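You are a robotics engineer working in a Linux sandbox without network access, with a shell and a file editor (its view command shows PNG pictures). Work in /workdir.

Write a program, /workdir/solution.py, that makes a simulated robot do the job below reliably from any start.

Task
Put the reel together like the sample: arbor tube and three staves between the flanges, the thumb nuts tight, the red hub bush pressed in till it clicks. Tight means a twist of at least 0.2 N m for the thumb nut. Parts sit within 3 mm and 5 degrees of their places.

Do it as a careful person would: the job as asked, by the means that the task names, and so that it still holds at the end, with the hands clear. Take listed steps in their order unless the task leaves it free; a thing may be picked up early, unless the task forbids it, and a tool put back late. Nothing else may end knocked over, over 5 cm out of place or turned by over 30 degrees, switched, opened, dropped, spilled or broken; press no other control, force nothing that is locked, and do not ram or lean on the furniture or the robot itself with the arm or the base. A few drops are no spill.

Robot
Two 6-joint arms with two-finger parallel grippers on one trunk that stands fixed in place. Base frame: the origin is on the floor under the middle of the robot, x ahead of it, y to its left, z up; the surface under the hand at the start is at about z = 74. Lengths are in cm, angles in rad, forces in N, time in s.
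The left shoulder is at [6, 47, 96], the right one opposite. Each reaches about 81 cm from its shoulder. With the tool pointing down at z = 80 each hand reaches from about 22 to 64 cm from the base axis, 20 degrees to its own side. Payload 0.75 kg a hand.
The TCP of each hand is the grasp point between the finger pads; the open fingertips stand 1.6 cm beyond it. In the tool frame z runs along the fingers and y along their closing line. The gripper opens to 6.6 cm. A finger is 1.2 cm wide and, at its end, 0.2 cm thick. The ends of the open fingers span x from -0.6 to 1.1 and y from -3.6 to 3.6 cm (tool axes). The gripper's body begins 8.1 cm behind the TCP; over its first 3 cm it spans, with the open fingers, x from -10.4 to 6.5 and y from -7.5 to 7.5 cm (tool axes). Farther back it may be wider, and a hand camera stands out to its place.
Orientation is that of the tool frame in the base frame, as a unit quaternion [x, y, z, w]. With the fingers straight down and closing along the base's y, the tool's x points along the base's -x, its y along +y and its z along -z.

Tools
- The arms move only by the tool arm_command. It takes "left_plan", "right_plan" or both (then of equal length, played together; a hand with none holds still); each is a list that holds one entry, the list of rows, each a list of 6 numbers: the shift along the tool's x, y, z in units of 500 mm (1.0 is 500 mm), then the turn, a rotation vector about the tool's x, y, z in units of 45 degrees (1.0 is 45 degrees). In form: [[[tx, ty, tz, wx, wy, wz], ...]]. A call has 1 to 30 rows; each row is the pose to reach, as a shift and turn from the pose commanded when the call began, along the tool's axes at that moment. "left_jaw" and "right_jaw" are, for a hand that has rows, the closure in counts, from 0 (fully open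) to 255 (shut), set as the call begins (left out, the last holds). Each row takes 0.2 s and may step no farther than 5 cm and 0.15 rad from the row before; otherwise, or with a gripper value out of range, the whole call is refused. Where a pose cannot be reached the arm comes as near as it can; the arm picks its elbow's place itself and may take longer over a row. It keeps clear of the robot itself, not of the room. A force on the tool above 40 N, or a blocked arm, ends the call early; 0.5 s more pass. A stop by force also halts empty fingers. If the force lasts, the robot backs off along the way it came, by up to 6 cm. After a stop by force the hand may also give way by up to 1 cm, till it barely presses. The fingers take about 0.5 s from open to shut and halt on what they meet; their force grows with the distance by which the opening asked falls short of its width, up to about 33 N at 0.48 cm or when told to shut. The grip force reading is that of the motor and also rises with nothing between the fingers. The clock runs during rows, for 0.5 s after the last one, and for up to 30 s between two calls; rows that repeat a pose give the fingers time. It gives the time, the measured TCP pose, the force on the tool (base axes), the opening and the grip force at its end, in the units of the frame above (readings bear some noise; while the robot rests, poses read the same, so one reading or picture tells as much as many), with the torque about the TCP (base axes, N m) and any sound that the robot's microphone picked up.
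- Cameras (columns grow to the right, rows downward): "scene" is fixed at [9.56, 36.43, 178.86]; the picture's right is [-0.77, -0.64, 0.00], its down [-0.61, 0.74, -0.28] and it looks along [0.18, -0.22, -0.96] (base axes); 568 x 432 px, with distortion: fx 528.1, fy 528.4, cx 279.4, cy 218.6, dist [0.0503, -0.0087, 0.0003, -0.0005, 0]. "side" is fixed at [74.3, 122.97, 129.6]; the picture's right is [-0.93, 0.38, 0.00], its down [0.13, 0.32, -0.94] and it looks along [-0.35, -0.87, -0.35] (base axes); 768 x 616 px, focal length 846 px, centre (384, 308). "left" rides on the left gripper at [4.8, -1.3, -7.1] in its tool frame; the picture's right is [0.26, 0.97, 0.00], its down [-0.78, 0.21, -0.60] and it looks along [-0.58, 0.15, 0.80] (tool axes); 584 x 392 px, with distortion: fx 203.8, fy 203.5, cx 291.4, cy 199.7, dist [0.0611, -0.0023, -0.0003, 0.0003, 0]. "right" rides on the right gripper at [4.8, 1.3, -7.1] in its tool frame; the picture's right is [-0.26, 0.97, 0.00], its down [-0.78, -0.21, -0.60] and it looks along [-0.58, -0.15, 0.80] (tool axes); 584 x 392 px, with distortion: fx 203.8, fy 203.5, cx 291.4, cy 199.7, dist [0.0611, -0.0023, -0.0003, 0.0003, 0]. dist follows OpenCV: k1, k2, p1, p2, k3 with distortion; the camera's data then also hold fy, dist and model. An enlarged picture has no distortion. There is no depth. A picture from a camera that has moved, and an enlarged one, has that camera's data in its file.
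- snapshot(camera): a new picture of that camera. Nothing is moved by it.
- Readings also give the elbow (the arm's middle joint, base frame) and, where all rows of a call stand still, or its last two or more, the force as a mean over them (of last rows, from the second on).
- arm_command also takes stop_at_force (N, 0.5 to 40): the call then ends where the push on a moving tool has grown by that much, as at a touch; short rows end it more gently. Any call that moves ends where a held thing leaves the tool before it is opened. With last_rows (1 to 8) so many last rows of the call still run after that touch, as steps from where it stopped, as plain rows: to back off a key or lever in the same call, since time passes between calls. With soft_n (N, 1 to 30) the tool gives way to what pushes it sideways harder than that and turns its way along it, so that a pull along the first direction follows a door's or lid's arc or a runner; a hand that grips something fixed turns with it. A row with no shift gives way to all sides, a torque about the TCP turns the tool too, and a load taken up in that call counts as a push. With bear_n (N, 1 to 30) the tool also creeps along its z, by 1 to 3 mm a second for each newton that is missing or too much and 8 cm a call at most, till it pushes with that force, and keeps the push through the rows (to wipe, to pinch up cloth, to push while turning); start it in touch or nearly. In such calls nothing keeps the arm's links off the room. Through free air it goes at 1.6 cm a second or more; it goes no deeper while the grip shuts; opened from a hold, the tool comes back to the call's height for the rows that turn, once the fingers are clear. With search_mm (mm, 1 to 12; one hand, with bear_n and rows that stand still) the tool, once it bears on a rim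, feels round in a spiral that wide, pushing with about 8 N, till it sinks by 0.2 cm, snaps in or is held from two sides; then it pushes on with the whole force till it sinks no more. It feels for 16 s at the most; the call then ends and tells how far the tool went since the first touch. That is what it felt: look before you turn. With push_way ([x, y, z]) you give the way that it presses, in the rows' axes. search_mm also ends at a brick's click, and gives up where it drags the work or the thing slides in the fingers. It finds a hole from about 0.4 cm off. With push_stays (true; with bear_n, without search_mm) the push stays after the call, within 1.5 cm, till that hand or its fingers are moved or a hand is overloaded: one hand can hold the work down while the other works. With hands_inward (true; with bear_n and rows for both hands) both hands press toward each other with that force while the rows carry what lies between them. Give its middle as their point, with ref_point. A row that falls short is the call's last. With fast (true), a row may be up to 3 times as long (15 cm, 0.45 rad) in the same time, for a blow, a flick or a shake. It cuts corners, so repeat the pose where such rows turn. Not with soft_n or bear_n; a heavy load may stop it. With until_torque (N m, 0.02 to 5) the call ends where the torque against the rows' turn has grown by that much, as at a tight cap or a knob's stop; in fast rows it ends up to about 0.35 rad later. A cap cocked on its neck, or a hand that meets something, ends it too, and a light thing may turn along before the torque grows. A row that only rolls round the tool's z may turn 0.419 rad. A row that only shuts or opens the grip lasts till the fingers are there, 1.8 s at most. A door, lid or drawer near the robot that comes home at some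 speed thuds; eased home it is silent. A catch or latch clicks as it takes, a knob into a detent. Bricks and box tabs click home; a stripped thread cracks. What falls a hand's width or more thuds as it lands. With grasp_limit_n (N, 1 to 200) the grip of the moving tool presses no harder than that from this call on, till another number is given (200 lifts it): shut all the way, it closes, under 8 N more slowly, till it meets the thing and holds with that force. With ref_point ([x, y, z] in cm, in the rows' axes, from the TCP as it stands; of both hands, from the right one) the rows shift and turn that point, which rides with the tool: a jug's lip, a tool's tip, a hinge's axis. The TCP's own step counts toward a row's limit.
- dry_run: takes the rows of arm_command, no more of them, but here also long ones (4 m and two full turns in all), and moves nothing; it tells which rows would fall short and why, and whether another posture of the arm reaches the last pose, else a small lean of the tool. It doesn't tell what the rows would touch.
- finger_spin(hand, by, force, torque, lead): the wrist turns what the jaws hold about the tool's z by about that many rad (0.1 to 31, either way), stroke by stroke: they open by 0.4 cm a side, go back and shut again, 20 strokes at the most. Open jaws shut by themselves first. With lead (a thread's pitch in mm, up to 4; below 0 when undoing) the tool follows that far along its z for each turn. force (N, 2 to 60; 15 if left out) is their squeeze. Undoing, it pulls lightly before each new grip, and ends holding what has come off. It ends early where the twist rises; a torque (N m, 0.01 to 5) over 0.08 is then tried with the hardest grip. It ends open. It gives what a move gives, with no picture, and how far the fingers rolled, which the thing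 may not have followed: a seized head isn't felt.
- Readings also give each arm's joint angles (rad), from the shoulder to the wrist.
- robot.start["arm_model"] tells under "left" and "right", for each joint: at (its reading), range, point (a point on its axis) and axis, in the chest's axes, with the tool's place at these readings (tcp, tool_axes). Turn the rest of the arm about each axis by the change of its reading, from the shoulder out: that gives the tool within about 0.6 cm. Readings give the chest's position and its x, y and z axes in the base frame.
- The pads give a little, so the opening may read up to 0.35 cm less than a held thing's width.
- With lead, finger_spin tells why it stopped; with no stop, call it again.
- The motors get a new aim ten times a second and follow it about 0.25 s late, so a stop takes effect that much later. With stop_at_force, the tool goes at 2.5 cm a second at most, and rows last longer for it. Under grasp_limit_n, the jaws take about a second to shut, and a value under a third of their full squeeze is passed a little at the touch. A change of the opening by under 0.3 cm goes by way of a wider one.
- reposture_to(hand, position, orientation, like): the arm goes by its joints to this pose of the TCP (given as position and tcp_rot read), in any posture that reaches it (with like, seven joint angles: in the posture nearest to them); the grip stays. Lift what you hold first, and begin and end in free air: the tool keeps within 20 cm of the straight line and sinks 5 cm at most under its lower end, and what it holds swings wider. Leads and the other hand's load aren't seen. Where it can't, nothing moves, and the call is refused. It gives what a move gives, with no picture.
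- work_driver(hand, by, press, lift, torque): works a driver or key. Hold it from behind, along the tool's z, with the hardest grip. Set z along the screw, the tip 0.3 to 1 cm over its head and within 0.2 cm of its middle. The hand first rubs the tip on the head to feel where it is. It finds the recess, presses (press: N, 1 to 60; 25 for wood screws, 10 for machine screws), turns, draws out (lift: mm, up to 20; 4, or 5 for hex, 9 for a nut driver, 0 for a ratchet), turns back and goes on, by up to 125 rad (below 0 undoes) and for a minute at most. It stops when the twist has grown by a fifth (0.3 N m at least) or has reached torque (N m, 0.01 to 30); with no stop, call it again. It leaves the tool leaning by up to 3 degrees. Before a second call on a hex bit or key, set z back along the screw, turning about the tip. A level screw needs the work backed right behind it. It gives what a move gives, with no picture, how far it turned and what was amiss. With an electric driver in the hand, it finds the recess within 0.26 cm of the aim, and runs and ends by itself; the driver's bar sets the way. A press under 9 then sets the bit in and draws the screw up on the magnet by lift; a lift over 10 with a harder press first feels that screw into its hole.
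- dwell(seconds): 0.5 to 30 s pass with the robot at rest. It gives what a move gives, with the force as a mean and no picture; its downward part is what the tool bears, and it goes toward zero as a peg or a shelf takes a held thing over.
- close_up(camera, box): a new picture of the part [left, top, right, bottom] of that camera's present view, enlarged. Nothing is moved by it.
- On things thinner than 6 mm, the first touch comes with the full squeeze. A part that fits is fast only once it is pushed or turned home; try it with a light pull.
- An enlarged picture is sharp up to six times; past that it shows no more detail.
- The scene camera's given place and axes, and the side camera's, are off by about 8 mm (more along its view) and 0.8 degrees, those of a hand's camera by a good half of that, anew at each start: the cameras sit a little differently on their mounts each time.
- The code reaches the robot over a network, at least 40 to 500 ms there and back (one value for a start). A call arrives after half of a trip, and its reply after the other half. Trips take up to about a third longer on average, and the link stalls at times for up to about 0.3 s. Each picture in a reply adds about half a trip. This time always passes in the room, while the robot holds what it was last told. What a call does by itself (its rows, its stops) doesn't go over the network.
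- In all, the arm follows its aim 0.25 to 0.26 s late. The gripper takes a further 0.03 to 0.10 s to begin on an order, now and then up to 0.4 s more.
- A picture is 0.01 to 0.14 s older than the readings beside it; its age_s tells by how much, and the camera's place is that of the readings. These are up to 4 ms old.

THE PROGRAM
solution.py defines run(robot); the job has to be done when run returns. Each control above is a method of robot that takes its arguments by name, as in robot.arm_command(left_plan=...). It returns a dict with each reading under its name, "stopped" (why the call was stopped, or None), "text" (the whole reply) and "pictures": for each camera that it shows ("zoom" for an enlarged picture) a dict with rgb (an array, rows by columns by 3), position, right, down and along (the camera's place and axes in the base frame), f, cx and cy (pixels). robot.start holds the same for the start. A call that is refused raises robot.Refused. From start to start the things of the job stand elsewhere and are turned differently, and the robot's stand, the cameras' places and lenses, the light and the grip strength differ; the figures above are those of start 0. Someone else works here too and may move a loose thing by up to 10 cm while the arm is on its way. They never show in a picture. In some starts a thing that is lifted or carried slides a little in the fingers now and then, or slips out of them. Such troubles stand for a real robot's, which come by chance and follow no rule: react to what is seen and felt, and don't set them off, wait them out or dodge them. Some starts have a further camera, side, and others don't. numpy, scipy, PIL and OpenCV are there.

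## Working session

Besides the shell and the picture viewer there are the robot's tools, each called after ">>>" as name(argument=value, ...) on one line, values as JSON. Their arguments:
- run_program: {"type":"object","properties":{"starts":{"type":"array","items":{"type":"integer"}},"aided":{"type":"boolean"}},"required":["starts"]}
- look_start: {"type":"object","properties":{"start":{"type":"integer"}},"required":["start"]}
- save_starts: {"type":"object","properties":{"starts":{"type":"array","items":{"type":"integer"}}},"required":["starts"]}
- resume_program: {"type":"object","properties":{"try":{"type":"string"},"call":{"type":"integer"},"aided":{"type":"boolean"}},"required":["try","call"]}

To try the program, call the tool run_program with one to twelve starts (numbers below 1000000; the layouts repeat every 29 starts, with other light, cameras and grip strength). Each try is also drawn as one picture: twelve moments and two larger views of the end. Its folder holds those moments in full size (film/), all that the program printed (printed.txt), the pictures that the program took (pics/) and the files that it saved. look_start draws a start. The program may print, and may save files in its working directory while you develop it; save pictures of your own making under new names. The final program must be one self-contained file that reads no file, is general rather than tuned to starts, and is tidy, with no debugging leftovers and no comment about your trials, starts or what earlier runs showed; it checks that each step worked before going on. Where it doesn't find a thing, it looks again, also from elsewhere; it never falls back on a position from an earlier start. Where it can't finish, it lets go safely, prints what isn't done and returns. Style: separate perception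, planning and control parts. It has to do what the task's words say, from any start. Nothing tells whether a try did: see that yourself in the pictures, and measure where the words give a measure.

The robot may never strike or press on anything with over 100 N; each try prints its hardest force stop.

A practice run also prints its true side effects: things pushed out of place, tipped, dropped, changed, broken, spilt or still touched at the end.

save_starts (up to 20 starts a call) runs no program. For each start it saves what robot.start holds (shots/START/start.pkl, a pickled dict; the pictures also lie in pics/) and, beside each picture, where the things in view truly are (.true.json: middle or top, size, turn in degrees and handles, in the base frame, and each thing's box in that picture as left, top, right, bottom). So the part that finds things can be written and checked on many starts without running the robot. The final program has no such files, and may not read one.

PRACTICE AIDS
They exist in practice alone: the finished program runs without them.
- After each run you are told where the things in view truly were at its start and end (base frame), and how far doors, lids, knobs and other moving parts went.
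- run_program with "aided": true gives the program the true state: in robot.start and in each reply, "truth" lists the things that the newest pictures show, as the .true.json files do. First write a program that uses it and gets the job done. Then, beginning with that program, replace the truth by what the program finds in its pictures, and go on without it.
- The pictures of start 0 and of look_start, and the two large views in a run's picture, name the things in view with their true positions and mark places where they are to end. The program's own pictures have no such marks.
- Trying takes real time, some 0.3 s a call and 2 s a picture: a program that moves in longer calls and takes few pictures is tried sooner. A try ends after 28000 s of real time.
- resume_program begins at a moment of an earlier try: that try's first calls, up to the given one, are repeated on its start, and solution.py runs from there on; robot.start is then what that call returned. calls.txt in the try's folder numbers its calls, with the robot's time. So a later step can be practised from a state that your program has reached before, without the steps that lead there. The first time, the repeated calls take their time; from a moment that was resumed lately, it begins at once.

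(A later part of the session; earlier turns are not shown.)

```bash
cd /workdir && cat src/f_sight.py src/g_planning.py
```

```text
from e_finding import *
# ======================================================================
# Perception: the cameras and the state of the bench
# ======================================================================

KIT = ((UPPER, 1), (BUSH, 1), (TUBE, 1), (STAVE, 3), (NUT, 3))


def cover_fingers(picture, arm):
    covered = picture.covered.astype(np.uint8)
    for points in both_fingers(FINGER_WEDGE, arm.opening) + both_fingers(FINGER_ROOT, arm.opening):
        corners = cv2.convexHull(np.rint(picture.pixels_of(apply(arm.tool, points))).astype(np.int32))
        cv2.fillConvexPoly(covered, corners, 1)
        cv2.polylines(covered, [corners], True, 1, 4 + int(picture.f / 100))
    picture.covered = covered > 0


class Camera:
    def __init__(self, robot, name):
        self.robot, self.name = robot, name
        lens = robot.start["pictures"][name]
        self.first = Picture(lens)
        self.bulge = lens.get("dist", [0])[0]
        self.offset = np.zeros(3)

    def place(self):
        return shifted(self.first.given, self.offset)

    def shoot(self, spot=None, radius=0.0):
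        """A picture of the whole view, or an enlarged one of a ball around a spot."""
        lens = self.first
        low, high = np.zeros(2), lens.size.astype(float)
        if spot is not None:
            point = apply(inv(self.place()), spot)
            flat = point[:2] / max(point[2], 1.0)
            half = np.minimum(lens.f * radius / max(point[2], 1.0) * lens.size / lens.size[1], lens.size / 2)
            middle = np.clip(lens.centre + lens.f * flat * (1 + self.bulge * flat @ flat), half, lens.size - half)
            low, high = np.ceil(middle - half), np.floor(middle + half)
        return self.developed(Picture(self.robot.close_up(camera=self.name, box=[*low, *high])["pictures"]["zoom"]))

    def developed(self, picture):
        picture.pose = self.place()
        return picture


class HandCamera(Camera):
    """A hand's camera.  It also calibrates its own mount and the joint offsets of its arm."""

    def __init__(self, robot, arm):
        super().__init__(robot, arm.side)
        self.arm = arm
        self.given_mount = self.mount = inv(arm.read) @ self.first.given
        self.fixes = []

    def place(self):
        return self.arm.tool @ self.mount

    def developed(self, picture):
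        self.arm.refine(picture.given @ inv(self.given_mount))
        picture.pose = self.place()
        cover_fingers(picture, self.arm)
        return picture

    def finger_sighting(self, mount):
        picture = self.shoot()
        picture.covered[:] = False
        return Sighting(picture, [mount], Fingers(self.arm.opening), [])

    def calibrate_mount(self):
        """Finds where the camera sits from the outline of the fingers, at two openings."""
        mount = Unknown(self.given_mount, 0.8, 0.006)
        sightings = []
        for opening in (3.0, FULL_OPENING):
            self.arm.set_opening(opening)
            sightings.append(self.finger_sighting(mount))
        seek(sightings[1:], mount, 40, reaches=(22, 14, 8, 4))
        fit(sightings, (8, 4, 3))
        if support(sightings) < 0.5:
            raise Trouble(f"the {self.name} camera does not make out its fingers")
        self.mount = mount.value

    def take_fix(self, flange):
        """Notes the tool's true pose relative to the bare lower flange; tells whether that worked."""
        picture = self.shoot()
        place = Unknown(picture.pose, 1.5, 0.06)
        sighting = Sighting(picture, [place], LOWER, [Unknown(flange)])
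        if seek([sighting], place, 60, reaches=(14, 8, 5, 3)) < 0.65 or place.doubt()[3:].max() > 0.01:
            return False
        self.fixes.append((self.arm.joints, inv(flange) @ place.value @ inv(self.mount)))
        return True

    def calibrate_arm(self, flange, doubt):
        """Fits the arm's offsets to the fixes; returns the flange's pose that goes with them."""
        linkage = self.arm.linkage

        def residuals(values):
            linkage.offsets, linkage.base = values[:6], values[6:9]
            moved = flange @ upright(values[9], values[10], 0, values[11])
            misses = [gap(moved @ tool, linkage.forward(joints)) / np.repeat([0.05, 0.002], 3) for joints, tool in self.fixes]
            joints = self.fixes[0][0]
            drift = gap(linkage.forward(joints), self.arm.nominal.forward(joints))[:3] / 0.5
            return np.r_[np.concatenate(misses), drift, values / np.r_[[0.04] * 6, [0.35] * 3, doubt, doubt, doubt / 50]]

        values = least_squares(residuals, np.zeros(12), loss="soft_l1", f_scale=2.0, x_scale="jac").x
        self.res = residuals(values)
        return flange @ upright(values[9], values[10], 0, values[11])


class Bench:
    """What is known of the parts and the table."""

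    def __init__(self, scene):
        self.scene = scene
        self.reel, self.parts, self.table = None, [], None

    def all_parts(self, but=None):
        return [part for part in [self.reel] + self.parts if part is not but and part.grip is None]

    def of_shape(self, shape):
        return [part for part in self.parts if part.shape is shape]

    def seated(self, shape=None):
        return [part for part in self.parts if part.seat is not None and shape in (None, part.shape)]

    def move_reel(self, place):
        self.reel.pose = upright(place[0, 3], place[1, 3], TABLE, yaw_of(place))
        for part in self.seated():
            part.pose = self.reel.pose @ part.seat

    def from_edge(self, point):
        return cv2.pointPolygonTest(self.table, (float(point[0]), float(point[1])), True)

    def survey(self):
        """Finds the table, the lower flange and the loose parts with the scene camera."""
        overview = self.scene.shoot()
        rim = cv2.convexHull(cv2.findNonZero(filled_hull(Colours(overview).table).astype(np.uint8)))[:, 0]
        self.table = np.array([overview.point_at(pixel, TABLE)[:2] for pixel in rim], np.float32)
        if self.seated():
            self.view_reel(self.scene.shoot(self.reel.centre, 22), doubt=12, twist=1.05)
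        else:
            found = find(self.scene, overview, LOWER, 1, [])
            if not found:
                raise Trouble("the lower flange is not to be seen")
            self.reel = found[0]
        self.parts = [part for part in self.parts if not part.loose]
        self.complete(self.scene, overview)

    def complete(self, camera, overview):
        for shape, count in KIT:
            if len(self.of_shape(shape)) < count:
                self.parts += find(camera, overview, shape, count - len(self.of_shape(shape)), self.all_parts())

    def refresh(self, picture, part, doubt=2.0):
        """Corrects the pose of a loose part from a picture; tells whether it was there."""
        sighting = resting_sighting(picture, part.shape, part.pose)
        near = [other for other in self.all_parts(part) if norm(other.centre - part.centre) < 25]
        seek([sighting] + bystanders(picture, near), sighting.place[0], doubt * picture.pixels_per_cm(part.centre),
             fan(UP, doubt / 10 if part.shape.period else 0, 0.05))
        score = likeness(sighting, Colours(picture))
        show(picture, [sighting], f"refresh {part.shape.name} {score:.2f} {sighting.place[0].change().round(2)}")
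        if score < 0.45:
            return False
        link = sighting.place[0].value
        part.pose = upright(*link[:3, 3], yaw_of(link)) @ sighting.place[1].value
        return True

    def reel_sightings(self, picture, link):
        camera = [Unknown(picture.pose)]
        return [Sighting(picture, camera, LOWER, [link])] + [
            Sighting(picture, camera, part.shape, [link, Unknown(part.seat, (0.05, 0.05, 0.02), (0.003, 0.003, 0.01))])
            for part in self.seated()]

    def view_reel(self, picture, held=None, doubt=2.0, twist=0.2):
        """Measures the reel, and how a part sits in a hand; returns the reel's pose as this camera sees it."""
        link = Unknown(self.reel.pose, (doubt, doubt, 0.25), (0.005, 0.005, 0.1 + twist))
        reel = self.reel_sightings(picture, link)
        carried = [self.view_grip(picture, held)] if held else []
        for sighting in carried:
            sighting.used = False
        seek(reel + carried, link, doubt * picture.pixels_per_cm(self.reel.centre), starts=2)
        score = seek(reel + carried, link, 2, fan(UP, twist, 0.035), (6, 3), 2)
        show(picture, reel + carried, f"reel {score:.2f} {link.change().round(3)} sd {link.doubt().round(3)} {[round(s.agreement(), 2) for s in reel]}")
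        if score < 0.5:
            raise Trouble("the reel is not where it was")
        self.move_reel(link.value)
        return link.value

    def view_grip(self, picture, part):
        """Corrects how a part sits in the hand."""
        tool = part.hand.tool
        cover_fingers(picture, part.hand)
        link = Unknown(tool @ pose(PINCH), (0.3, 0.1, 0.3), (0.02, 0.15, 0.05 if part.shape.period else 0))
        sighting = Sighting(picture, [Unknown(picture.pose)], part.shape, [link, Unknown(pose(-PINCH) @ part.grip)])
        score = seek([sighting], link, 20, fan((0, 1, 0), 0.3, 0.04))
        show(picture, [sighting], f"grip {score:.2f} {link.change().round(3)} sd {link.doubt().round(3)}")
        part.grip = inv(tool) @ chained(sighting.place)
        return sighting
from f_sight import *
# ======================================================================
# Planning
# ======================================================================

STACK_TOP = 2 * PLATE + STAVE.height
SEATS = {TUBE: [upright(0, 0, RECESS_FLOOR)],
         STAVE: [upright(rod[0], rod[1], PLATE, bearing(rod)) for rod in RODS],
         UPPER: [upright(0, 0, STACK_TOP - PLATE)],
         NUT: [upright(rod[0], rod[1], STACK_TOP) for rod in RODS],
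         BUSH: [upright(0, 0, 8.0)]}
# Height of a part over its seat where it first meets the reel.
ENTRY = {TUBE: PLATE - RECESS_FLOOR, STAVE: ROD_TOP - PLATE, UPPER: ROD_TOP - STACK_TOP + PLATE,
         NUT: ROD_TOP - STACK_TOP, BUSH: 1.4}

Hold = namedtuple("Hold", "tool width cost")


def holds(shape, anywhere=False):
    """Ways to hold a standing part, with the tool's pose in the part's frame."""
    def leaning(point, azimuths, width, leans, cost=0.0, held_at=PINCH):
        return [Hold(tool_pose(np.array(point, float), azimuth, math.radians(lean), held_at), width,
                     cost + abs(lean) / 10 * (2 if lean < 0 else 1)) for azimuth in azimuths for lean in leans]

    leans = (0, 8, 16, 24, 32, 40, 48) if anywhere else (0, 8, 16, 24, 32)
    if shape is STAVE:
        result = leaning((0.175, 0, 4.4), (-math.pi / 2, math.pi / 2), 2.05, (-10,) + leans)
        for angle in (-0.85, -0.55, 0.55, 0.85) if anywhere else ():
            point = 6 * heading(angle) + (-ROD_CIRCLE, 0, 4.0)
            result += leaning(point, (angle - math.pi / 2, angle + math.pi / 2), 0.4, leans, 5.0)
        return result
    if shape is LOWER:
        return leaning(RODS[0] + UP * 7.9, np.arange(24) * math.pi / 12, 0.58, leans + (56,))
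    if shape is UPPER:
        return leaning(UP * 1.65, np.arange(8) * math.pi / 12, 4.5, leans)
    if shape is NUT:
        return leaning(UP * 1.0, [0], 2.55, [0], held_at=PINCH * UP) + leaning(UP * 1.6, [0], 2.55, leans[1:] * anywhere)
    return leaning(UP * {TUBE: 5.6, BUSH: 1.75}[shape], [0], 2 * shape.radius, leans)


def like_poses(shape, place):
    """The poses in which a part looks the same."""
    return [place @ upright(0, 0, 0, yaw) for yaw in np.arange(0, 6.28, shape.period or math.pi / 12)]


def clearance(tool, opening, parts):
    points = apply(tool, hand_points(opening))
    return min([part.shape.distance(apply(inv(part.pose), points)).min()
                for part in parts if norm(part.centre - tool[:3, 3]) < 32] + [5.0])


def stance_cost(linkage, tool, lift, opening, obstacles):
    """How awkward it is to come down on a tool pose from a height; infinite where it cannot be done."""
    slack = min(linkage.slack(tool), linkage.slack(raised(tool, lift)))
    if slack < 0 or apply(tool, HAND_BODY)[:, 2].min() < TABLE + 1.5:
        return math.inf
    room = clearance(tool, opening, obstacles)
    if room < 0.45 or not linkage.reaches(tool):
        return math.inf
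    twist = wrap(azimuth_of(tool) - bearing(linkage.to_wrist(tool)))
    return 0.5 * twist ** 2 + 4 * max(2 - room, 0) + 0.3 * max(3 - slack, 0)


def best_stance(linkage, shape, places, tool_in_part, lift, opening, obstacles):
    """Cost and part pose of the easiest way to stand over any of the places with a given hold."""
    options = [(stance_cost(linkage, like @ tool_in_part, lift, opening, obstacles), like)
               for place in places for like in like_poses(shape, place)]
    return min(options, key=lambda option: option[0])


def open_for(hold):
    return min(hold.width + 2.2, FULL_OPENING)


def plan_transfer(linkage, part, places, lift, obstacles, anywhere=False):
    """The best hold for taking a part to one of the places, or None."""
    best, best_cost = None, math.inf
    loose = [other for other in obstacles if other.loose and other.shape is not LOWER]
    for hold in sorted(holds(part.shape, anywhere), key=lambda hold: hold.cost):
        if hold.cost >= best_cost:
            break
        cost, like = best_stance(linkage, part.shape, [part.pose], hold.tool, 4.0, open_for(hold), obstacles)
        if hold.cost + cost < best_cost:
            cost += hold.cost + best_stance(linkage, part.shape, places, hold.tool, lift + 0.5, hold.width + 1, loose)[0]
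            if cost < best_cost:
                best, best_cost = hold._replace(tool=inv(part.pose) @ like @ hold.tool), cost
    return best


def work_margin(right, left, reel):
    """How much reach both arms have to spare for their work on the reel at a pose."""
    tools = [tool_pose(apply(reel, rod) + UP * (ROD_TOP + 6.5), 0, held_at=PINCH * UP) for rod in RODS]
    middle = reel[:3, 3] + UP * (ROD_TOP + 3)
    leaning = tool_pose(middle, bearing(middle - left.shoulder), math.radians(30))
    return min([right.slack(tool) - 0.4 for tool in tools] + [left.slack(leaning)])


def distance_to_way(part, start, end):
    """How far a part stands from the straight way between two points on the table."""
    points, way = (apply(part.pose, part.shape.hull) - start)[:, :2], (end - start)[:2]
    shares = np.clip(points @ way / max(way @ way, 1e-6), 0, 1)
    return np.linalg.norm(points - np.outer(shares, way), axis=1).min()


def plan_work_spot(bench, right, left):
    """Where to draw the reel so that both arms can work on it, and the parts that are in the way."""
    options, start = [], bench.reel.pose[:3, 3]
    loose = [part for part in bench.parts if part.loose]
    for x, y in itertools.product(np.arange(26, 60, 1.0), np.arange(-22, 8, 1.0)):
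        place = upright(x, y, TABLE, yaw_of(bench.reel.pose))
        spot, inside = place[:3, 3], bench.from_edge((x, y))
        if inside > 8.5 and work_margin(right, left, place) > 1.3:
            blockers = [part for part in loose if distance_to_way(part, start, spot) < LOWER.radius + 0.8
                        or distance_to_way(part, spot, spot) < LOWER.radius + (3.5 if part.shape is NUT else 2.0)]
            cost = (0.2 * norm(spot - start) + 8 * len(blockers) + max(11 - inside, 0)
                    + max(3 - work_margin(right, left, place), 0))
            options.append((cost, place, blockers))
    if not options:
        raise Trouble("there is no place where both arms reach the reel")
    return min(options, key=lambda option: option[0])[1:]


def plan_drag(linkage, bench, shift):
    """Cost and hold on a rod for drawing the reel by a shift."""
    options = []
    loose = [part for part in bench.parts if part.loose]
    for hold, like in itertools.product(holds(LOWER, True), like_poses(LOWER, np.eye(4))):
        tool = bench.reel.pose @ like @ hold.tool
        cost = stance_cost(linkage, tool, 4.0, open_for(hold), loose)
        if cost < math.inf:
            leading = unit(apply(bench.reel.pose @ like, RODS[0]) - bench.reel.pose[:3, 3]) @ unit(shift)
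            cost += hold.cost - 6 * leading + stance_cost(linkage, shifted(tool, shift), 4.0, open_for(hold), loose)
        options.append((cost, hold._replace(tool=like @ hold.tool)))
    return min(options, key=lambda option: option[0])


def free_place(bench, linkage, part, reel_goal):
    """A clear place within easy reach to set a part down on."""
    others = np.concatenate([apply(other.pose, other.shape.hull)[:, :2] for other in bench.all_parts(part)])
    way = np.linspace(bench.reel.pose[:2, 3], reel_goal[:2, 3], 12)
    options = []
    for distance, angle in itertools.product(np.arange(30, 53, 2.0), np.arange(-1.6, 1.6, 0.05)):
        spot = linkage.shoulder + distance * heading(angle)
        room = min(np.linalg.norm(others - spot[:2], axis=1).min(), bench.from_edge(spot),
                   np.linalg.norm(way - spot[:2], axis=1).min() - LOWER.radius - 1.5) - part.shape.radius
        options.append((0.03 * norm((spot - part.centre)[:2]) - min(room, 5.0),
                        upright(spot[0], spot[1], TABLE, angle + math.pi / 2)))
    return min(options, key=lambda option: option[0])[1]


def watching_pose(linkage, reel):
    """A tool pose beside the reel from which the hand's camera overlooks it."""
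    toward = bearing(reel[:3, 3] - linkage.shoulder)
    return tool_pose(reel[:3, 3] - 17 * heading(toward) + 15 * UP, toward + 0.2, 0.25)
```

```bash
cd /workdir && cat src/h_arm.py src/i_job.py
```

```text
from d_hand import *
# ======================================================================
# Control: one arm
# ======================================================================

TRAVEL_HEIGHT = TABLE + 21


class Arm:
    """Moves one arm in spite of sag and friction.

    A joint only moves once its command leads it by half the width of its friction band, so the
    commands run that much ahead and return to the middle of the band when a move is over.
    """

    BAND = np.array([6.0, 14.0, 7.0, 3.0, 4.0, 5.0]) / 1000
    SAG = np.array([0, 2.8, 3.3, 0, 0, 0]) / 1000
    GIVE = np.array([0, 5.0, 4.5, 12.0, 12.0, 0]) / 1000

    def __init__(self, robot, side):
        start = robot.start
        self.robot, self.side = robot, side
        chest = pose(start["chest position"], squared_up(np.array(start["chest axes"]).T))
        self.nominal, self.linkage = (Linkage(start["arm_model"][side], chest) for _ in range(2))
        self.load = 0.0
        self.trim = np.zeros((2, 6))
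        self.take(start)
        self.command = self.nominal.forward(self.joints - self.lag(self.joints))

    def reading(self, name):
        return self.reply[f"{self.side}_{name}"]

    @property
    def tool(self):
        return self.linkage.forward(self.joints)

    @property
    def opening(self):
        return self.reading("grip_width")

    @property
    def twist(self):
        return self.reading("wrist_torque")[2]

    def take(self, reply):
        self.reply = reply
        self.joints = np.array(self.reading("joint angles"))[JOINTS]
        self.refine(pose(self.reading("position"), Rotation.from_quat(self.reading("tcp_rot")).as_matrix()))

    def refine(self, read):
        """Corrects the coarse joint readings so that they account for a read pose."""
        now, jacobian = self.nominal.jacobian(self.joints)
        scale = np.array([1, 1, 1, 20, 20, 20.0]) / 0.012
        weighted = jacobian * scale[:, None]
        self.read = read
        self.joints = self.joints + np.linalg.solve(weighted.T @ weighted + np.eye(6) / 0.003 ** 2,
                                                    weighted.T @ (gap(read, now) * scale))

    def lag(self, joints, sense=0.0, push=0.0):
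        """Reading less command for joints that move in the given sense (-1 to 1)."""
        own, carried = self.nominal.burden(joints)
        return (own * self.SAG + carried * (self.load - push) * self.GIVE - sense * self.BAND
                + (1 - sense) / 2 * self.trim[0] + (1 + sense) / 2 * self.trim[1])

    def send(self, commands, opening=None, **options):
        """Plays tool poses as rows; tells whether they all ran."""
        if opening is not None:
            options[f"{self.side}_jaw"] = int(np.clip(round(255 * (1 - opening / FULL_OPENING)), 0, 255))
        for first in range(0, len(commands), 30):
            batch = commands[first:first + 30]
            steps = [inv(self.command) @ command for command in batch]
            rows = [np.r_[step[:3, 3] / 50, rotvec(step) * 4 / math.pi].tolist() for step in steps]
            self.take(self.robot.arm_command(**{f"{self.side}_plan": [rows]}, **options))
            self.command = batch[-1]
            note("send", side=self.side, q=self.joints, lag=np.linalg.solve(self.nominal.jacobian(self.joints)[1], gap(self.read, self.command)), J=self.nominal.jacobian(self.joints)[1], w=np.r_[self.reading("wrist_force"), self.reading("wrist_torque")], own=self.nominal.burden(self.joints)[0], read=self.read, command=self.command)
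            if self.reply["stopped"]:
                self.command = self.read
                return False
        return True

    def synchronise(self):
        """Rows count from the commanded pose, so one absolute move makes that pose known."""
        goal = raised(self.read, 2)
        try:
            self.take(self.robot.reposture_to(hand=self.side, position=goal[:3, 3].tolist(), like=self.reading("joint angles"),
                                              orientation=Rotation.from_matrix(goal[:3, :3]).as_quat().tolist()))
            self.command = self.read if self.reply["stopped"] else goal
        except self.robot.Refused:
            say("SYNC REFUSED")
            pass

    def follow(self, path, free=True, **options):
        """Moves through joint readings, one a row.  A move that ends in free air trims the bands' edges."""
        previous, sense, commands = self.joints, np.zeros(6), []
        for joints in path:
            sense = np.clip(sense + (joints - previous) / 0.001, -1, 1)
            commands.append(joints - self.lag(joints, sense))
            previous = joints
        commands += [commands[-1], previous - self.lag(previous)]
        poses = [self.command]
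        for command in map(self.nominal.forward, commands):
            step = gap(command, poses[-1])
            count = int(max(norm(step[:3]) / 4.8, norm(step[3:]) / 0.145)) + 1
            poses += [between(poses[-1], command, (k + 1) / count) for k in range(count)]
        start = self.joints
        done = self.send(poses[1:], **options)
        note("follow", side=self.side, start=start, goal=previous, sense=sense, got=self.joints, trim=self.trim.copy(), free=free, n=len(path), load=self.load)
        if done and free:
            self.trim += 0.25 * np.array([sense == -1, sense == 1]) * np.clip(self.joints - previous, -0.01, 0.01)
        return done

    def straight(self, seed, goal, step):
        """Joint readings along a straight line, eased at both ends."""
        start, path = self.linkage.forward(seed), [seed]
        for share in eased(gap(goal, start), step):
            path.append(self.linkage.inverse(self.linkage.drawn_in(between(start, goal, share)), path[-1]))
        return path[1:]

    def glide(self, goal, step=2.0, **options):
        return self.follow(self.straight(self.joints, goal, step), **options)

    def miss(self, goal, point):
        """How far a point that rides with the tool is from where it would be at the goal."""
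        return apply(goal, point) - apply(self.tool, point)

    def home_in(self, goal, tolerance, point=PINCH, tries=6):
        """Repeats small corrections till a point on the tool is within a level distance of its goal."""
        for _ in range(tries):
            miss = self.miss(goal, point)
            if norm(miss[:2]) < tolerance and abs(miss[2]) < max(0.15, tolerance) and norm(gap(goal, self.tool)[3:]) < 0.014:
                break
            self.glide(goal, 1.0)

    def travel(self, goal, height=TRAVEL_HEIGHT, **options):
        """Goes up, swings across and comes down on a pose."""
        def over(tool):
            return self.linkage.drawn_in(raised(tool, max(height - tool[2, 3], 0)))

        path = self.straight(self.joints, over(self.tool), 2.5)
        first, last = path[-1], self.linkage.inverse(over(goal))
        low = min(over(self.tool)[2, 3], over(goal)[2, 3])
        stages = [self.linkage.forward(first + (last - first) * share) for share in np.linspace(0, 1, 9)]
        extent = sum(np.abs(gap(after, before)) for before, after in zip(stages, stages[1:]))
        for share in eased(extent, 2.8):
            joints = first + (last - first) * share
            tool = self.linkage.forward(joints)
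            path.append(self.linkage.inverse(self.linkage.drawn_in(raised(tool, max(low - tool[2, 3], 0))), joints))
        if not self.follow(path + self.straight(path[-1], goal, 2.0), **options):
            raise Trouble(f"the {self.side} arm was stopped: {self.reply['stopped']}")

    def set_opening(self, opening, **options):
        self.send([self.command] * 3, opening, **options)

    def roll(self, angle, step=0.4, **options):
        """Turns the last joint alone; tells whether it went all the way."""
        count = int(abs(angle) / step) + 1
        return self.send([self.command @ upright(0, 0, 0, angle * k / count) for k in range(count + 1)], **options)

    def press(self, force):
        """Bears down on what the tool touches."""
        goal = self.nominal.forward(self.joints - self.lag(self.joints, push=force))
        count = int(norm(gap(goal, self.command)[:3]) / 0.6) + 1
        return self.send([between(self.command, goal, (k + 1) / count) for k in range(count)] + [goal])

    def park(self):
        """Folds the arm in over the robot's own stand, out of the scene camera's way."""
        inward = -math.copysign(1.7, self.linkage.shoulder[1])
        goal = tool_pose(self.linkage.shoulder + 25 * heading(inward) + 2 * UP, inward)
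        if norm(gap(goal, self.tool)) > 2:
            self.travel(goal)


def eased(extent, step):
    """Shares of a move, one for each row, that start and end gently."""
    count = int(max(norm(extent[:3]) / step, norm(extent[3:]) / 0.09)) + 1
    shares = np.arange(1, count + 1) / count
    return shares ** 2 * (3 - 2 * shares)
from g_planning import *
from h_arm import *
# ======================================================================
# Control: the job
# ======================================================================

WEIGHT = {TUBE: 0.2, STAVE: 0.4, UPPER: 2.0, NUT: 0.5, BUSH: 0.2}
STROKE = 2.7
TIGHT = 0.36


class Job:
    def __init__(self, robot):
        self.robot = robot
        self.right, self.left = self.arms = [Arm(robot, side) for side in ("right", "left")]
        self.cameras = {arm: HandCamera(robot, arm) for arm in self.arms}
        self.bench = Bench(Camera(robot, "scene"))

    def use(self, arm):
        for other in self.arms:
            if other is not arm:
                other.park()

    def prepare(self):
        for arm in self.arms:
            arm.synchronise()
        self.use(None)
        self.bench.survey()
        seen = self.bench.reel.pose
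        self.calibrate(self.left, 2.0)
        self.calibrate(self.right, 0.3)
        shift = self.bench.reel.pose[:3, 3] - seen[:3, 3]
        self.bench.scene.offset += shift
        self.bench.table += shift[:2].astype(np.float32)
        for part in self.bench.parts:
            part.pose = shifted(part.pose, shift)

    def calibrate(self, arm, doubt):
        self.use(arm)
        camera, flange = self.cameras[arm], self.bench.reel.pose
        toward = bearing(flange[:3, 3] - arm.linkage.shoulder)
        distance = norm((flange[:3, 3] - arm.linkage.shoulder)[:2])
        views = ((12, 0, 22, 0), (8, 0.25, 18, 0), (4, 0.1, 22, -0.7), (4, -0.1, 16, 0.7), (8, -0.25, 20, 0), (30, -0.1, 16, 0), (24, 0.1, 30, 0))
        for number, (short, aside, height, twist) in enumerate(views):
            radius = min(distance, 62) - short
            point = (arm.linkage.shoulder + radius * heading(toward + aside)) * [1, 1, 0] + UP * (TABLE + height)
            sight = flange[:3, 3] - point
            azimuth = toward + np.clip(wrap(bearing(sight) - toward) + twist, -1.5, 1.5)
            lean = np.clip(math.atan2(sight @ heading(azimuth) + 5, height + 8) - 0.4, 0, 0.7)
            arm.travel(arm.linkage.drawn_in(tool_pose(point, azimuth, lean)), TABLE + 16)
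            if number == 0:
                camera.calibrate_mount()
            if camera.take_fix(self.bench.reel.pose):
                self.bench.move_reel(camera.calibrate_arm(flange, doubt))
        say(arm.side, len(camera.fixes), "off", (arm.linkage.offsets * 1000).round(), "base", arm.linkage.base.round(2), "rms", camera.res[:-15].reshape(-1, 6).std(0).round(1), "mount", gap(camera.mount, camera.given_mount).round(3), self.bench.reel.centre.round(2))
        if len(camera.fixes) < 4:
            raise Trouble(f"the {arm.side} camera does not make out the lower flange")

    def observe(self, arm, part, doubt=2.0):
        camera = self.cameras[arm]
        if part is self.bench.reel:
            self.bench.view_reel(camera.shoot(), doubt=doubt)
        elif not self.bench.refresh(camera.shoot(), part, doubt):
            raise Trouble(f"the {part.shape.name} is not where it was")

    def grasp(self, arm, part, hold):
        self.use(arm)
        hover = part.shape.height - apply(hold.tool, PINCH)[2] + 2.0
        arm.travel(raised(part.pose @ hold.tool, hover), opening=open_for(hold))
        self.observe(arm, part)
        arm.home_in(raised(part.pose @ hold.tool, hover - 0.7), 0.3)
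        arm.glide(part.pose @ hold.tool, 0.8)
        self.observe(arm, part, 0.7)
        arm.home_in(part.pose @ hold.tool, 0.08)
        say("grasp miss", arm.miss(part.pose @ hold.tool, PINCH).round(2))
        arm.set_opening(0)
        say("width", arm.opening, hold.width, arm.reading("grip_force"))
        if not -0.45 < arm.opening - hold.width < 0.25:
            raise Trouble(f"the fingers missed the {part.shape.name}")
        return hover

    def pick(self, arm, part, hold):
        hover = self.grasp(arm, part, hold)
        grip = inv(arm.tool) @ part.pose
        part.grip = shifted(grip, [0, -apply(grip @ hold.tool, PINCH)[1], 0])
        part.hand, arm.load = arm, WEIGHT[part.shape]
        arm.glide(raised(arm.tool, 3), 1.0)

    def release(self, arm, part, gap_width, rise):
        part.pose, part.grip = arm.tool @ part.grip, None
        arm.load = 0.0
        arm.follow([arm.joints], free=False)
        arm.set_opening(arm.opening + gap_width)
        arm.glide(raised(arm.tool, rise), 0.8)

    def set_aside(self, part, reel_goal):
        arm = self.arm_for(part.shape)
        place = free_place(self.bench, arm.linkage, part, reel_goal)
        places = [place, place @ upright(0, 0, 0, math.pi)]
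        hold = plan_transfer(arm.linkage, part, places, 3.0, self.bench.all_parts(part), anywhere=True)
        if hold is None:
            raise Trouble(f"the {part.shape.name} cannot be reached")
        self.pick(arm, part, hold)
        _, place = best_stance(arm.linkage, part.shape, places, inv(part.grip), 3.0, hold.width + 2, self.bench.all_parts())
        arm.travel(raised(place @ inv(part.grip), 2.0))
        self.bench.view_grip(self.cameras[arm].shoot(), part)
        arm.glide(raised(place @ inv(part.grip), -0.2), 0.4, free=False)
        self.release(arm, part, 2.0, 4.0)
        part.pose = place
        self.observe(arm, part)

    def arm_for(self, shape):
        return self.left if shape in (UPPER, BUSH) else self.right

    def bring_reel(self):
        bench, linkages = self.bench, (self.right.linkage, self.left.linkage)
        for _ in range(3):
            if work_margin(*linkages, bench.reel.pose) > 0:
                return
            goal, blockers = plan_work_spot(bench, *linkages)
            say("work spot", goal[:2, 3], [p.shape.name for p in blockers])
            for part in blockers:
                self.set_aside(part, goal)
            arm = self.right
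            cost, hold = plan_drag(arm.linkage, bench, goal[:3, 3] - bench.reel.pose[:3, 3])
            if cost == math.inf:
                raise Trouble("the lower flange cannot be reached")
            self.grasp(arm, bench.reel, hold)
            grip = inv(arm.tool) @ bench.reel.pose
            arm.glide(goal @ inv(grip), 0.7, free=False)
            bench.move_reel(arm.tool @ grip)
            arm.set_opening(4.0)
            arm.glide(raised(arm.tool, 5), 1.0)
            bench.view_reel(self.cameras[arm].shoot(), doubt=3.0, twist=1.05)
        raise Trouble("the reel did not come within reach")

    def free_seats(self, shape):
        taken = [part.seat[:2, 3] for part in self.bench.seated(shape)]
        return [seat for seat in SEATS[shape] if all(norm(seat[:2, 3] - other) > 2 for other in taken)]

    def fetch(self, shape):
        bench, arm = self.bench, self.arm_for(shape)
        for _ in range(3):
            places = [bench.reel.pose @ seat for seat in self.free_seats(shape)]
            parts = sorted((part for part in bench.of_shape(shape) if part.loose),
                           key=lambda part: norm(part.centre - arm.linkage.shoulder))
            if not parts:
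                raise Trouble(f"no loose {shape.name} is to be seen")
            for part in parts:
                hold = plan_transfer(arm.linkage, part, places, ENTRY[shape] + 1.2, bench.all_parts(part))
                if hold:
                    self.pick(arm, part, hold)
                    return part
            self.set_aside(parts[0], bench.reel.pose)
        raise Trouble(f"there is no way to take the {shape.name} to the reel")

    def insert(self, part):
        """Takes a held part to a free seat and starts it there; returns the seat and the tool's pose at it."""
        bench, shape, arm = self.bench, part.shape, part.hand
        camera = self.cameras[arm]
        if shape is UPPER:
            camera = self.cameras[self.right]
            self.right.travel(watching_pose(self.right.linkage, bench.reel.pose), opening=FULL_OPENING)
            spot = bench.reel.centre + 5 * UP
            fixed = bench.view_reel(camera.shoot(spot, 13))

        def look(doubt):
            if shape is not UPPER:
                return bench.view_reel(camera.shoot(), part, doubt) @ seat @ inv(part.grip)
            bench.view_grip(camera.shoot(spot, 13), part)
            return fixed @ seat @ inv(part.grip)

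        loose = [other for other in bench.parts if other.loose]
        places = [bench.reel.pose @ seat for seat in self.free_seats(shape)]
        _, place = best_stance(arm.linkage, shape, places, inv(part.grip), ENTRY[shape], arm.opening + 1, loose)
        seat = inv(bench.reel.pose) @ place
        arm.travel(raised(place @ inv(part.grip), ENTRY[shape] + 2.2))
        arm.home_in(raised(look(2.0), ENTRY[shape] + 0.8), 0.15, part.grip[:3, 3])
        for attempt in range(10):
            home, tip = shifted(look(0.5), heading(2.4 * attempt) * 0.03 * max(attempt - 2, 0)), part.grip[:3, 3]
            arm.home_in(raised(home, ENTRY[shape] + 0.35), 0.06, tip)
            say("over", arm.miss(raised(home, ENTRY[shape]), tip).round(2))
            arm.glide(raised(home, ENTRY[shape] - 0.8), 0.2, free=False)
            say("down", arm.miss(raised(home, ENTRY[shape]), tip).round(2), arm.reading("wrist_force"))
            home = look(0.5)
            now = inv(home @ part.grip) @ arm.tool @ part.grip
            say("seen", shape.name, (now[:3, 3] - UP * ENTRY[shape]).round(2), rotvec(now).round(3))
            if now[2, 3] < ENTRY[shape] - 0.3 and tilt_of(now) < 0.06 and norm(now[:2, 3]) < 0.35:
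                return seat, home
            arm.glide(raised(arm.tool, 0.9), 0.3)
        raise Trouble(f"the {shape.name} does not go in")

    def set_in(self, part):
        arm = part.hand
        seat, home = self.insert(part)
        if part.shape is not BUSH:
            arm.glide(raised(home, -0.3), 0.4, free=False)
        else:
            arm.glide(raised(home, -0.3), 0.4, free=False)
        say("home", arm.miss(home, part.grip[:3, 3]).round(2), arm.reading("wrist_force"))
        self.release(arm, part, 0.9, 5.0)
        part.seat = seat
        self.bench.view_reel(self.cameras[arm].shoot())

    def centre_on(self, part, height, tolerance):
        """Brings the right hand's axis over a part on the reel, the fingertips a height over its seat."""
        arm = self.right
        reel = self.bench.view_reel(self.cameras[arm].shoot(), doubt=1.0)
        goal = tool_pose(apply(reel @ part.seat, UP * height), azimuth_of(arm.tool), held_at=TIPS)
        say("centre", arm.miss(goal, TIPS).round(2))
        arm.home_in(goal, tolerance, TIPS)

    def run_down(self, nut):
        """Spins a nut down its rod till the twist rises; returns the twist of turning it freely."""
        arm, idle = self.right, []
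        seat, home = self.insert(nut)
        arm.glide(raised(home, 0.2), 0.2, free=False)
        nut.seat, nut.grip, arm.load = seat, None, 0.0
        for stroke in range(12):
            if not arm.roll(STROKE - arm.joints[5], 0.3, until_torque=0.1) and stroke > 3:
                break
            idle.append(arm.twist)
            say("stroke", arm.twist, arm.opening, arm.reading("wrist_force"))
            arm.roll(-STROKE - arm.joints[5], opening=3.6)
            self.centre_on(nut, 1.0, 0.16)
            truth('nut')
            arm.set_opening(0)
        return float(np.median(idle))

    def tighten(self, nut, idle):
        arm = self.right
        for _ in range(4):
            arm.set_opening(3.4)
            arm.glide(raised(arm.tool, 1.0), 0.5)
            across = wrap(azimuth_of(arm.tool) + arm.joints[5] - bearing(nut.centre - self.bench.reel.centre) + 1.1, math.pi) - 1.1
            arm.roll(across - arm.joints[5])
            self.centre_on(nut, 1.2, 0.1)
            self.centre_on(nut, 0.25, 0.1)
            arm.set_opening(0)
            arm.press(12)
            while arm.joints[5] < STROKE and arm.opening > 1.8:
                arm.roll(0.22)
                say("tight", arm.joints[5].round(2), arm.twist, arm.opening, apply(arm.tool, TIPS).round(2), arm.reading("wrist_force"))
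                if arm.twist > idle + TIGHT:
                    arm.set_opening(3.1)
                    arm.glide(raised(arm.tool, 5.0), 0.6)
                    self.bench.view_reel(self.cameras[arm].shoot())
                    return
        raise Trouble("a thumb nut does not get tight")

    def press_home(self, bush):
        arm = self.right
        self.use(arm)
        toward = bearing(bush.centre - arm.linkage.shoulder)
        arm.travel(tool_pose(apply(bush.pose, UP * 6.0), toward, held_at=TIPS), opening=3.1)
        self.centre_on(bush, 4.0, 0.08)
        arm.glide(raised(arm.tool, -1.8), 0.3, free=False)
        checkpoint(self, 'press')
        for force in (8, 14, 20, 26, 31, 35):
            arm.press(force)
            say("press", force, apply(arm.tool, TIPS).round(2), arm.reading("wrist_force"), arm.opening)
            if "click" in arm.reply.get("heard", ""):
                break
        arm.press(0)
        arm.glide(raised(arm.tool, 5.0), 0.6)
        self.bench.view_reel(self.cameras[arm].shoot())

    def recover(self):
        for part in self.bench.parts:
            if part.grip is not None:
                if part.hand.opening > 0.15:
                    raise RuntimeError("held")
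                part.grip, part.hand.load = None, 0.0
        for arm in self.arms:
            if arm.opening < 5:
                arm.set_opening(arm.opening + 1.5)
        self.use(None)
        self.bench.survey()

    def fit_part(self, shape):
        for _ in range(3):
            try:
                self.bring_reel()
                part = self.fetch(shape)
                if shape is NUT:
                    self.tighten(part, self.run_down(part))
                else:
                    self.set_in(part)
                if shape is BUSH:
                    self.press_home(part)
                return
            except Trouble as trouble:
                say("TROUBLE", trouble)
                self.recover()
        raise RuntimeError("gave up")
```

```bash
cd /workdir && cat build.py dev/devkit.py dev/m3.py dev/m2.py L V sub.py
```

```text
import sys,re,glob,base64,zlib
def join(files):
    out=[]
    for f in files:
        if f.endswith('.pkl'):
            out.append('RESUME=%r\nRESUME_AT=%s'%(base64.b64encode(zlib.compress(open(f,'rb').read())),re.search(r'ck_(\d+)',f)[1])); continue
        s=open(f).read()
        s=re.sub(r'^from [a-z]_\w+ import \*\n','',s,flags=re.M)
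        out.append(s.strip('\n'))
    return '\n\n\n'.join(out)+'\n'
s=join(sorted(glob.glob('/workdir/src/?_*.py'))+sys.argv[1:])
if not sys.argv[1:]: s=re.sub(r'^ *(say|show|note|truth|checkpoint)\(.*\n','',s,flags=re.M)
compile(s,'solution.py','exec')
open('/workdir/solution.py','w').write(s)
import pickle, base64, zlib, traceback
np.set_printoptions(precision=3,suppress=True,linewidth=200)
class _D: n=0; k=0; log=[]; notes=[]; last=None; truth=None
def say(*a):
    _D.log.append('[%d] '%_D.n+' '.join(str(x) for x in a))
def note(kind,**k): _D.notes.append((kind,_D.n,k))
def show(picture,sightings,text=''):
    sc=2
    im=cv2.resize(picture.rgb[...,::-1],None,fx=sc,fy=sc,interpolation=cv2.INTER_CUBIC)
    for s in sightings:
        if s.picture is picture and len(s.edges):
            px,_=s.outline(s.in_camera())
            ok=np.abs(s.miss)<1.3*s.tolerance() if len(s.miss)==len(px) else None
            for i,p in enumerate(px):
                if abs(p).max()<3000: cv2.circle(im,tuple((((p+0.5)*sc-0.5)*8).round().astype(int).tolist()),10,(255,255,0) if ok is None else (0,255,0) if ok[i] else (255,0,255),-1,cv2.LINE_AA,3)
    _D.k+=1; cv2.putText(im,'%d %s'%(_D.k,text[:40]),(4,24),0,0.9,(0,0,255),2)
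    cv2.imwrite('v%03d.jpg'%_D.k,im); say('v%d'%_D.k,text)
    note('pic',k=_D.k,png=cv2.imencode('.png',picture.rgb)[1],pose=picture.pose,f=picture.f,centre=picture.centre,covered=np.packbits(picture.covered),text=text,
         things=[(getattr(s.shape,'name','fingers'),chained(s.place),np.linalg.multi_dot([np.eye(4),np.eye(4)]+[l.guess for l in s.place]),s.used) for s in sightings])
class Spy:
    def __init__(s,r): s.r=r; s.start=r.start; s.Refused=r.Refused
    def __getstate__(s): return {}
    def __getattr__(s,name):
        if name.startswith('_') or name=='r': raise AttributeError(name)
        def call(**k):
            _D.n+=1; r=getattr(s.r,name)(**k); _D.last=r
            if r.get('truth'): _D.truth=r['truth']
            if r.get('stopped'): say('STOP',name,r['stopped'])
            ex={a:b for a,b in r.items() if not a.startswith(('left_','right_','chest','pictures','text','truth','time_s','stopped','left joints','right joints'))}
            if ex and name!='close_up': say('EXTRA',name,ex)
            return r
        return call
def truth(*names):
    say('  TRUE',*['%s %s %s %s;'%(t['name'].split()[-1 if 'flange' not in t['name'] else 0],t['centre'],t['yaw'],t.get('tilt') or '') for t in _D.truth or [] if not names or any(n in t['name'] for n in names)])
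_SH=dict(LOWER=LOWER,UPPER=UPPER,TUBE=TUBE,STAVE=STAVE,NUT=NUT,BUSH=BUSH)
def _names(): return {**_SH,**{k:v for k,v in globals().items() if isinstance(v,type) and v.__module__==Job.__module__}}
class _P(pickle.Pickler):
    def persistent_id(s,o):
        if isinstance(o,Spy): return 'robot'
        if isinstance(o,(Shape,type)):
            for k,v in _names().items():
                if v is o: return k
def checkpoint(job,name):
    for c in [job.bench.scene,*job.cameras.values()]: c.first.rgb=c.first.tones=c.first.covered=None
    a=job.right; a.send([a.command])
    with open('ck_%d.pkl'%_D.n,'wb') as f: _P(f).dump(job)
    say('CHECKPOINT',name)
def restore(robot):
    import io
    class U(pickle.Unpickler):
        def persistent_load(s,k): return robot if k=='robot' else _names()[k]
    _D.n=RESUME_AT
    return U(io.BytesIO(zlib.decompress(base64.b64decode(RESUME)))).load()
def run(robot):
    robot=Spy(robot)
    try: main(robot, restore(robot) if 'RESUME' in globals() else None)
    except Exception: say(traceback.format_exc())
    open('log.txt','w').write('\n'.join(_D.log)+'\n'); pickle.dump(_D.notes,open('notes.pkl','wb'))
    print(_D.log[-1][-300:])
def main(robot,job):
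    if job is None:
        job=Job(robot); job.prepare(); checkpoint(job,'prepared')
    for shape,n,name in ((TUBE,1,'tube'),(STAVE,3,'stave'),(UPPER,1,'upper'),(NUT,3,'nut'),(BUSH,1,'bush')):
        while len(job.bench.seated(shape))<n:
            job.fit_part(shape); truth('lower',name); checkpoint(job,name)
def main(robot,job):
    arm=job.right; cam=job.cameras[arm]; bench=job.bench
    nut=job.fetch(NUT); idle=job.run_down(nut); say('idle',idle)
    def tr(): 
        cam.shoot(apply(arm.tool,PINCH),8); u=[t for t in _D.truth if 'upper' in t['name']][0]; n=min([t for t in _D.truth if 'nut' in t['name']],key=lambda t:norm(t['centre']-nut.centre))
        return u['yaw'],(n['yaw']-u['yaw']+180)%360-180
    say('after stop',tr())
    arm.set_opening(3.4); checkpoint(job,'snug')
    for x,h,f in ((.15,.9,11),(0,.25,12),(0,.25,6),(0.2,.25,12),(0.2,0,12)):
        arm.glide(raised(arm.tool,1.3),.5); arm.roll(-1-arm.joints[5])
        for hh in (1.2,h):
            reel=bench.view_reel(cam.shoot()); P=TIPS+[x,0,0]
            goal=tool_pose(apply(reel@nut.seat,UP*hh),azimuth_of(arm.tool),0,P); arm.home_in(goal,.08,P)
        say('VARIANT',x,h,f,'miss',(goal[:3,:3].T@arm.miss(goal,P)).round(2),tr())
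        arm.set_opening(0); say('w',arm.opening); arm.press(f); out=[]
        for k in range(6):
            arm.roll(.2); out.append((arm.twist,arm.opening,*(goal[:3,:3].T@arm.miss(goal,P)).round(2),arm.reading('wrist_force')[2],*tr()))
        say('\n',np.array(out).T)
        arm.roll(-1.1,.2); arm.press(0); arm.set_opening(3.4)
#!/bin/bash
# L [run-dir] : log of the newest run
d=${1:-$(ls -d /workdir/runs/* | tail -1)}; echo $d; cat $d/log.txt
#!/usr/bin/env python
import sys,glob; sys.path.append('/workdir'); from mont import mont; import cv2
a=sys.argv[1:]; d=a.pop(0) if a[0].startswith('runs') else sorted(glob.glob('/workdir/runs/*'))[-1]
n=len(a); cols=1 if n==1 else 2 if n<=6 else 3
mont([cv2.imread('%s/v%03d.jpg'%(d,int(k))) for k in a],cols,'/workdir/view/a.png',{1:1,2:.55,3:.4}[cols])
def sub(f,a,b,n=1):
    f='/workdir/'+f
    s=open(f).read(); assert s.count(a)>=1,(f,a); assert n==0 or s.count(a)==n,(f,a,s.count(a)); open(f,'w').write(s.replace(a,b))
def cut(f,a,b,new):
    f='/workdir/'+f
    s=open(f).read(); i=s.index(a); j=s.index(b,i+1) if b else len(s); open(f,'w').write(s[:i]+new+s[j:])
```

```bash
cd /workdir && ./L runs/024_start1 | grep -v '^\[[0-9]*\] v[0-9]' | tail -75 | cut -c1-170
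```

```text
[526]   TRUE nut [33.6, -1.3, 83.5] -177.0 ; nut [40.5, -20.4, 75.2] -96.0 ; nut [39.6, -7.4, 83.0] -112.0 ;
[528] stroke 0.08 2.47 [-0.8, 1.7, -0.4]
[530] centre [-0.2  -0.02 -0.13]
[531]   TRUE nut [33.4, -1.4, 83.4] -125.0 ; nut [40.5, -20.4, 75.2] -96.0 ; nut [39.6, -7.5, 83.0] -112.0 ;
[533] stroke 0.12 2.44 [-1.5, -0.4, 1.0]
[535] centre [-0.16  0.1  -0.15]
[536]   TRUE nut [33.3, -1.5, 83.3] -73.0 ; nut [40.5, -20.4, 75.2] -96.0 ; nut [39.5, -7.6, 83.0] -112.0 ;
[538] stroke 0.05 2.47 [-0.4, -0.2, 0.3]
[540] centre [-0.15  0.12 -0.02]
[543]   TRUE nut [33.4, -1.7, 83.3] -20.0 ; nut [40.5, -20.4, 75.2] -96.0 ; nut [39.5, -7.8, 83.0] -112.0 ;
[545] stroke 0.07 2.5 [-0.8, -1.1, -0.2]
[547] centre [-0.09 -0.   -0.06]
[547]   TRUE nut [33.3, -1.8, 83.2] 33.0 ; nut [40.5, -20.4, 75.2] -96.0 ; nut [39.5, -7.9, 83.0] -111.0 ;
[549] stroke 0.08 2.5 [1.0, 2.7, -0.6]
[551] centre [-0.11  0.02 -0.05]
[551]   TRUE nut [33.3, -1.9, 83.1] 86.0 ; nut [40.5, -20.4, 75.2] -96.0 ; nut [39.5, -8.0, 83.0] -111.0 ;
[553] STOP arm_command stopped in row 14 (right hand): the torque grew by the amount asked; the commanded pose is now the measured one
[553] idle 0.08
[554] after stop (-118.0, -6.0)
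[556] CHECKPOINT snug
[568] VARIANT 0.15 0.9 11 miss [ 0.02 -0.04 -0.02] (-118.0, -6.0)
[569] w 2.49
[582] 
 [[   0.11    0.36    0.39    0.14    0.34    0.57]
 [   2.47    2.44    2.44    2.45    2.42    2.38]
 [  -0.06   -0.14   -0.16   -0.29   -0.31   -0.18]
 [  -0.04   -0.06   -0.11   -0.35   -0.51   -0.46]
 [  -0.15   -0.24   -0.27   -0.29   -0.31   -0.35]
 [   8.9     7.2     9.1    11.4     9.     11.  ]
 [-118.   -118.   -118.   -118.   -118.   -119.  ]
 [  -6.     -9.    -17.    -17.    -18.    -22.  ]]
[599] VARIANT 0 0.25 12 miss [-0.07 -0.01 -0.11] (-119.0, 37.0)
[600] w 2.31
[613] 
 [[   0.06    0.14    0.2     0.36    0.41    0.59]
 [   2.31    2.31    2.3     2.3     2.25    2.24]
 [  -0.01   -0.      0.      0.      0.03    0.04]
 [  -0.02   -0.02   -0.04   -0.05   -0.04   -0.05]
 [  -0.15   -0.16   -0.16   -0.16   -0.27   -0.27]
 [  11.8    14.5    13.7    12.9    11.4     9.5 ]
 [-119.   -119.   -119.   -119.   -119.   -119.  ]
 [  26.     15.      3.     -8.    -14.    -24.  ]]
[626] VARIANT 0 0.25 6 miss [ 0.05 -0.02 -0.05] (-119.0, 34.0)
[627] w 2.3
[640] 
 [[   0.1     0.14    0.22    0.34    0.43    0.51]
 [   2.3     2.29    2.29    2.29    2.29    2.26]
 [   0.06    0.05    0.06    0.05    0.05   -0.01]
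 [   0.04    0.02    0.01    0.01    0.01    0.06]
 [  -0.08   -0.09   -0.09   -0.1    -0.1    -0.14]
 [   5.      5.5     5.3     5.2     3.4     4.6 ]
 [-119.   -119.   -119.   -119.   -119.   -124.  ]
 [  24.     12.      1.    -10.    -20.    -20.  ]]
[653] VARIANT 0.2 0.25 12 miss [-0.06  0.02  0.04] (-121.0, 37.0)
[654] w 2.46
[667] 
 [[   0.08    0.11    0.18    0.29    0.38    0.53]
 [   2.23    2.23    2.23    2.23    2.23    2.23]
 [  -0.06   -0.06   -0.05   -0.04   -0.02   -0.01]
 [  -0.05   -0.05   -0.08   -0.1    -0.11   -0.14]
 [  -0.23   -0.24   -0.24   -0.24   -0.25   -0.26]
 [   7.9    11.9     8.4     7.7     6.7     7.1 ]
 [-121.   -121.   -121.   -121.   -121.   -121.  ]
 [  32.     21.      9.     -2.    -14.    -23.  ]]
[680] VARIANT 0.2 0 12 miss [-0.06  0.02 -0.01] (-121.0, 34.0)
[681] w 2.26
[694] 
 [[   0.13    0.14    0.28    0.36    0.28    0.26]
 [   2.26    2.26    2.26    2.26    2.27    2.27]
 [  -0.06   -0.05   -0.04   -0.03   -0.01   -0.02]
 [   0.     -0.02   -0.03   -0.03   -0.06   -0.15]
 [  -0.03   -0.04   -0.05   -0.02   -0.03   -0.06]
 [  10.7    10.7    13.1    10.1    10.      8.6 ]
 [-121.   -121.   -121.   -121.   -121.   -121.  ]
 [  23.     12.      0.    -10.    -22.    -33.  ]]
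```

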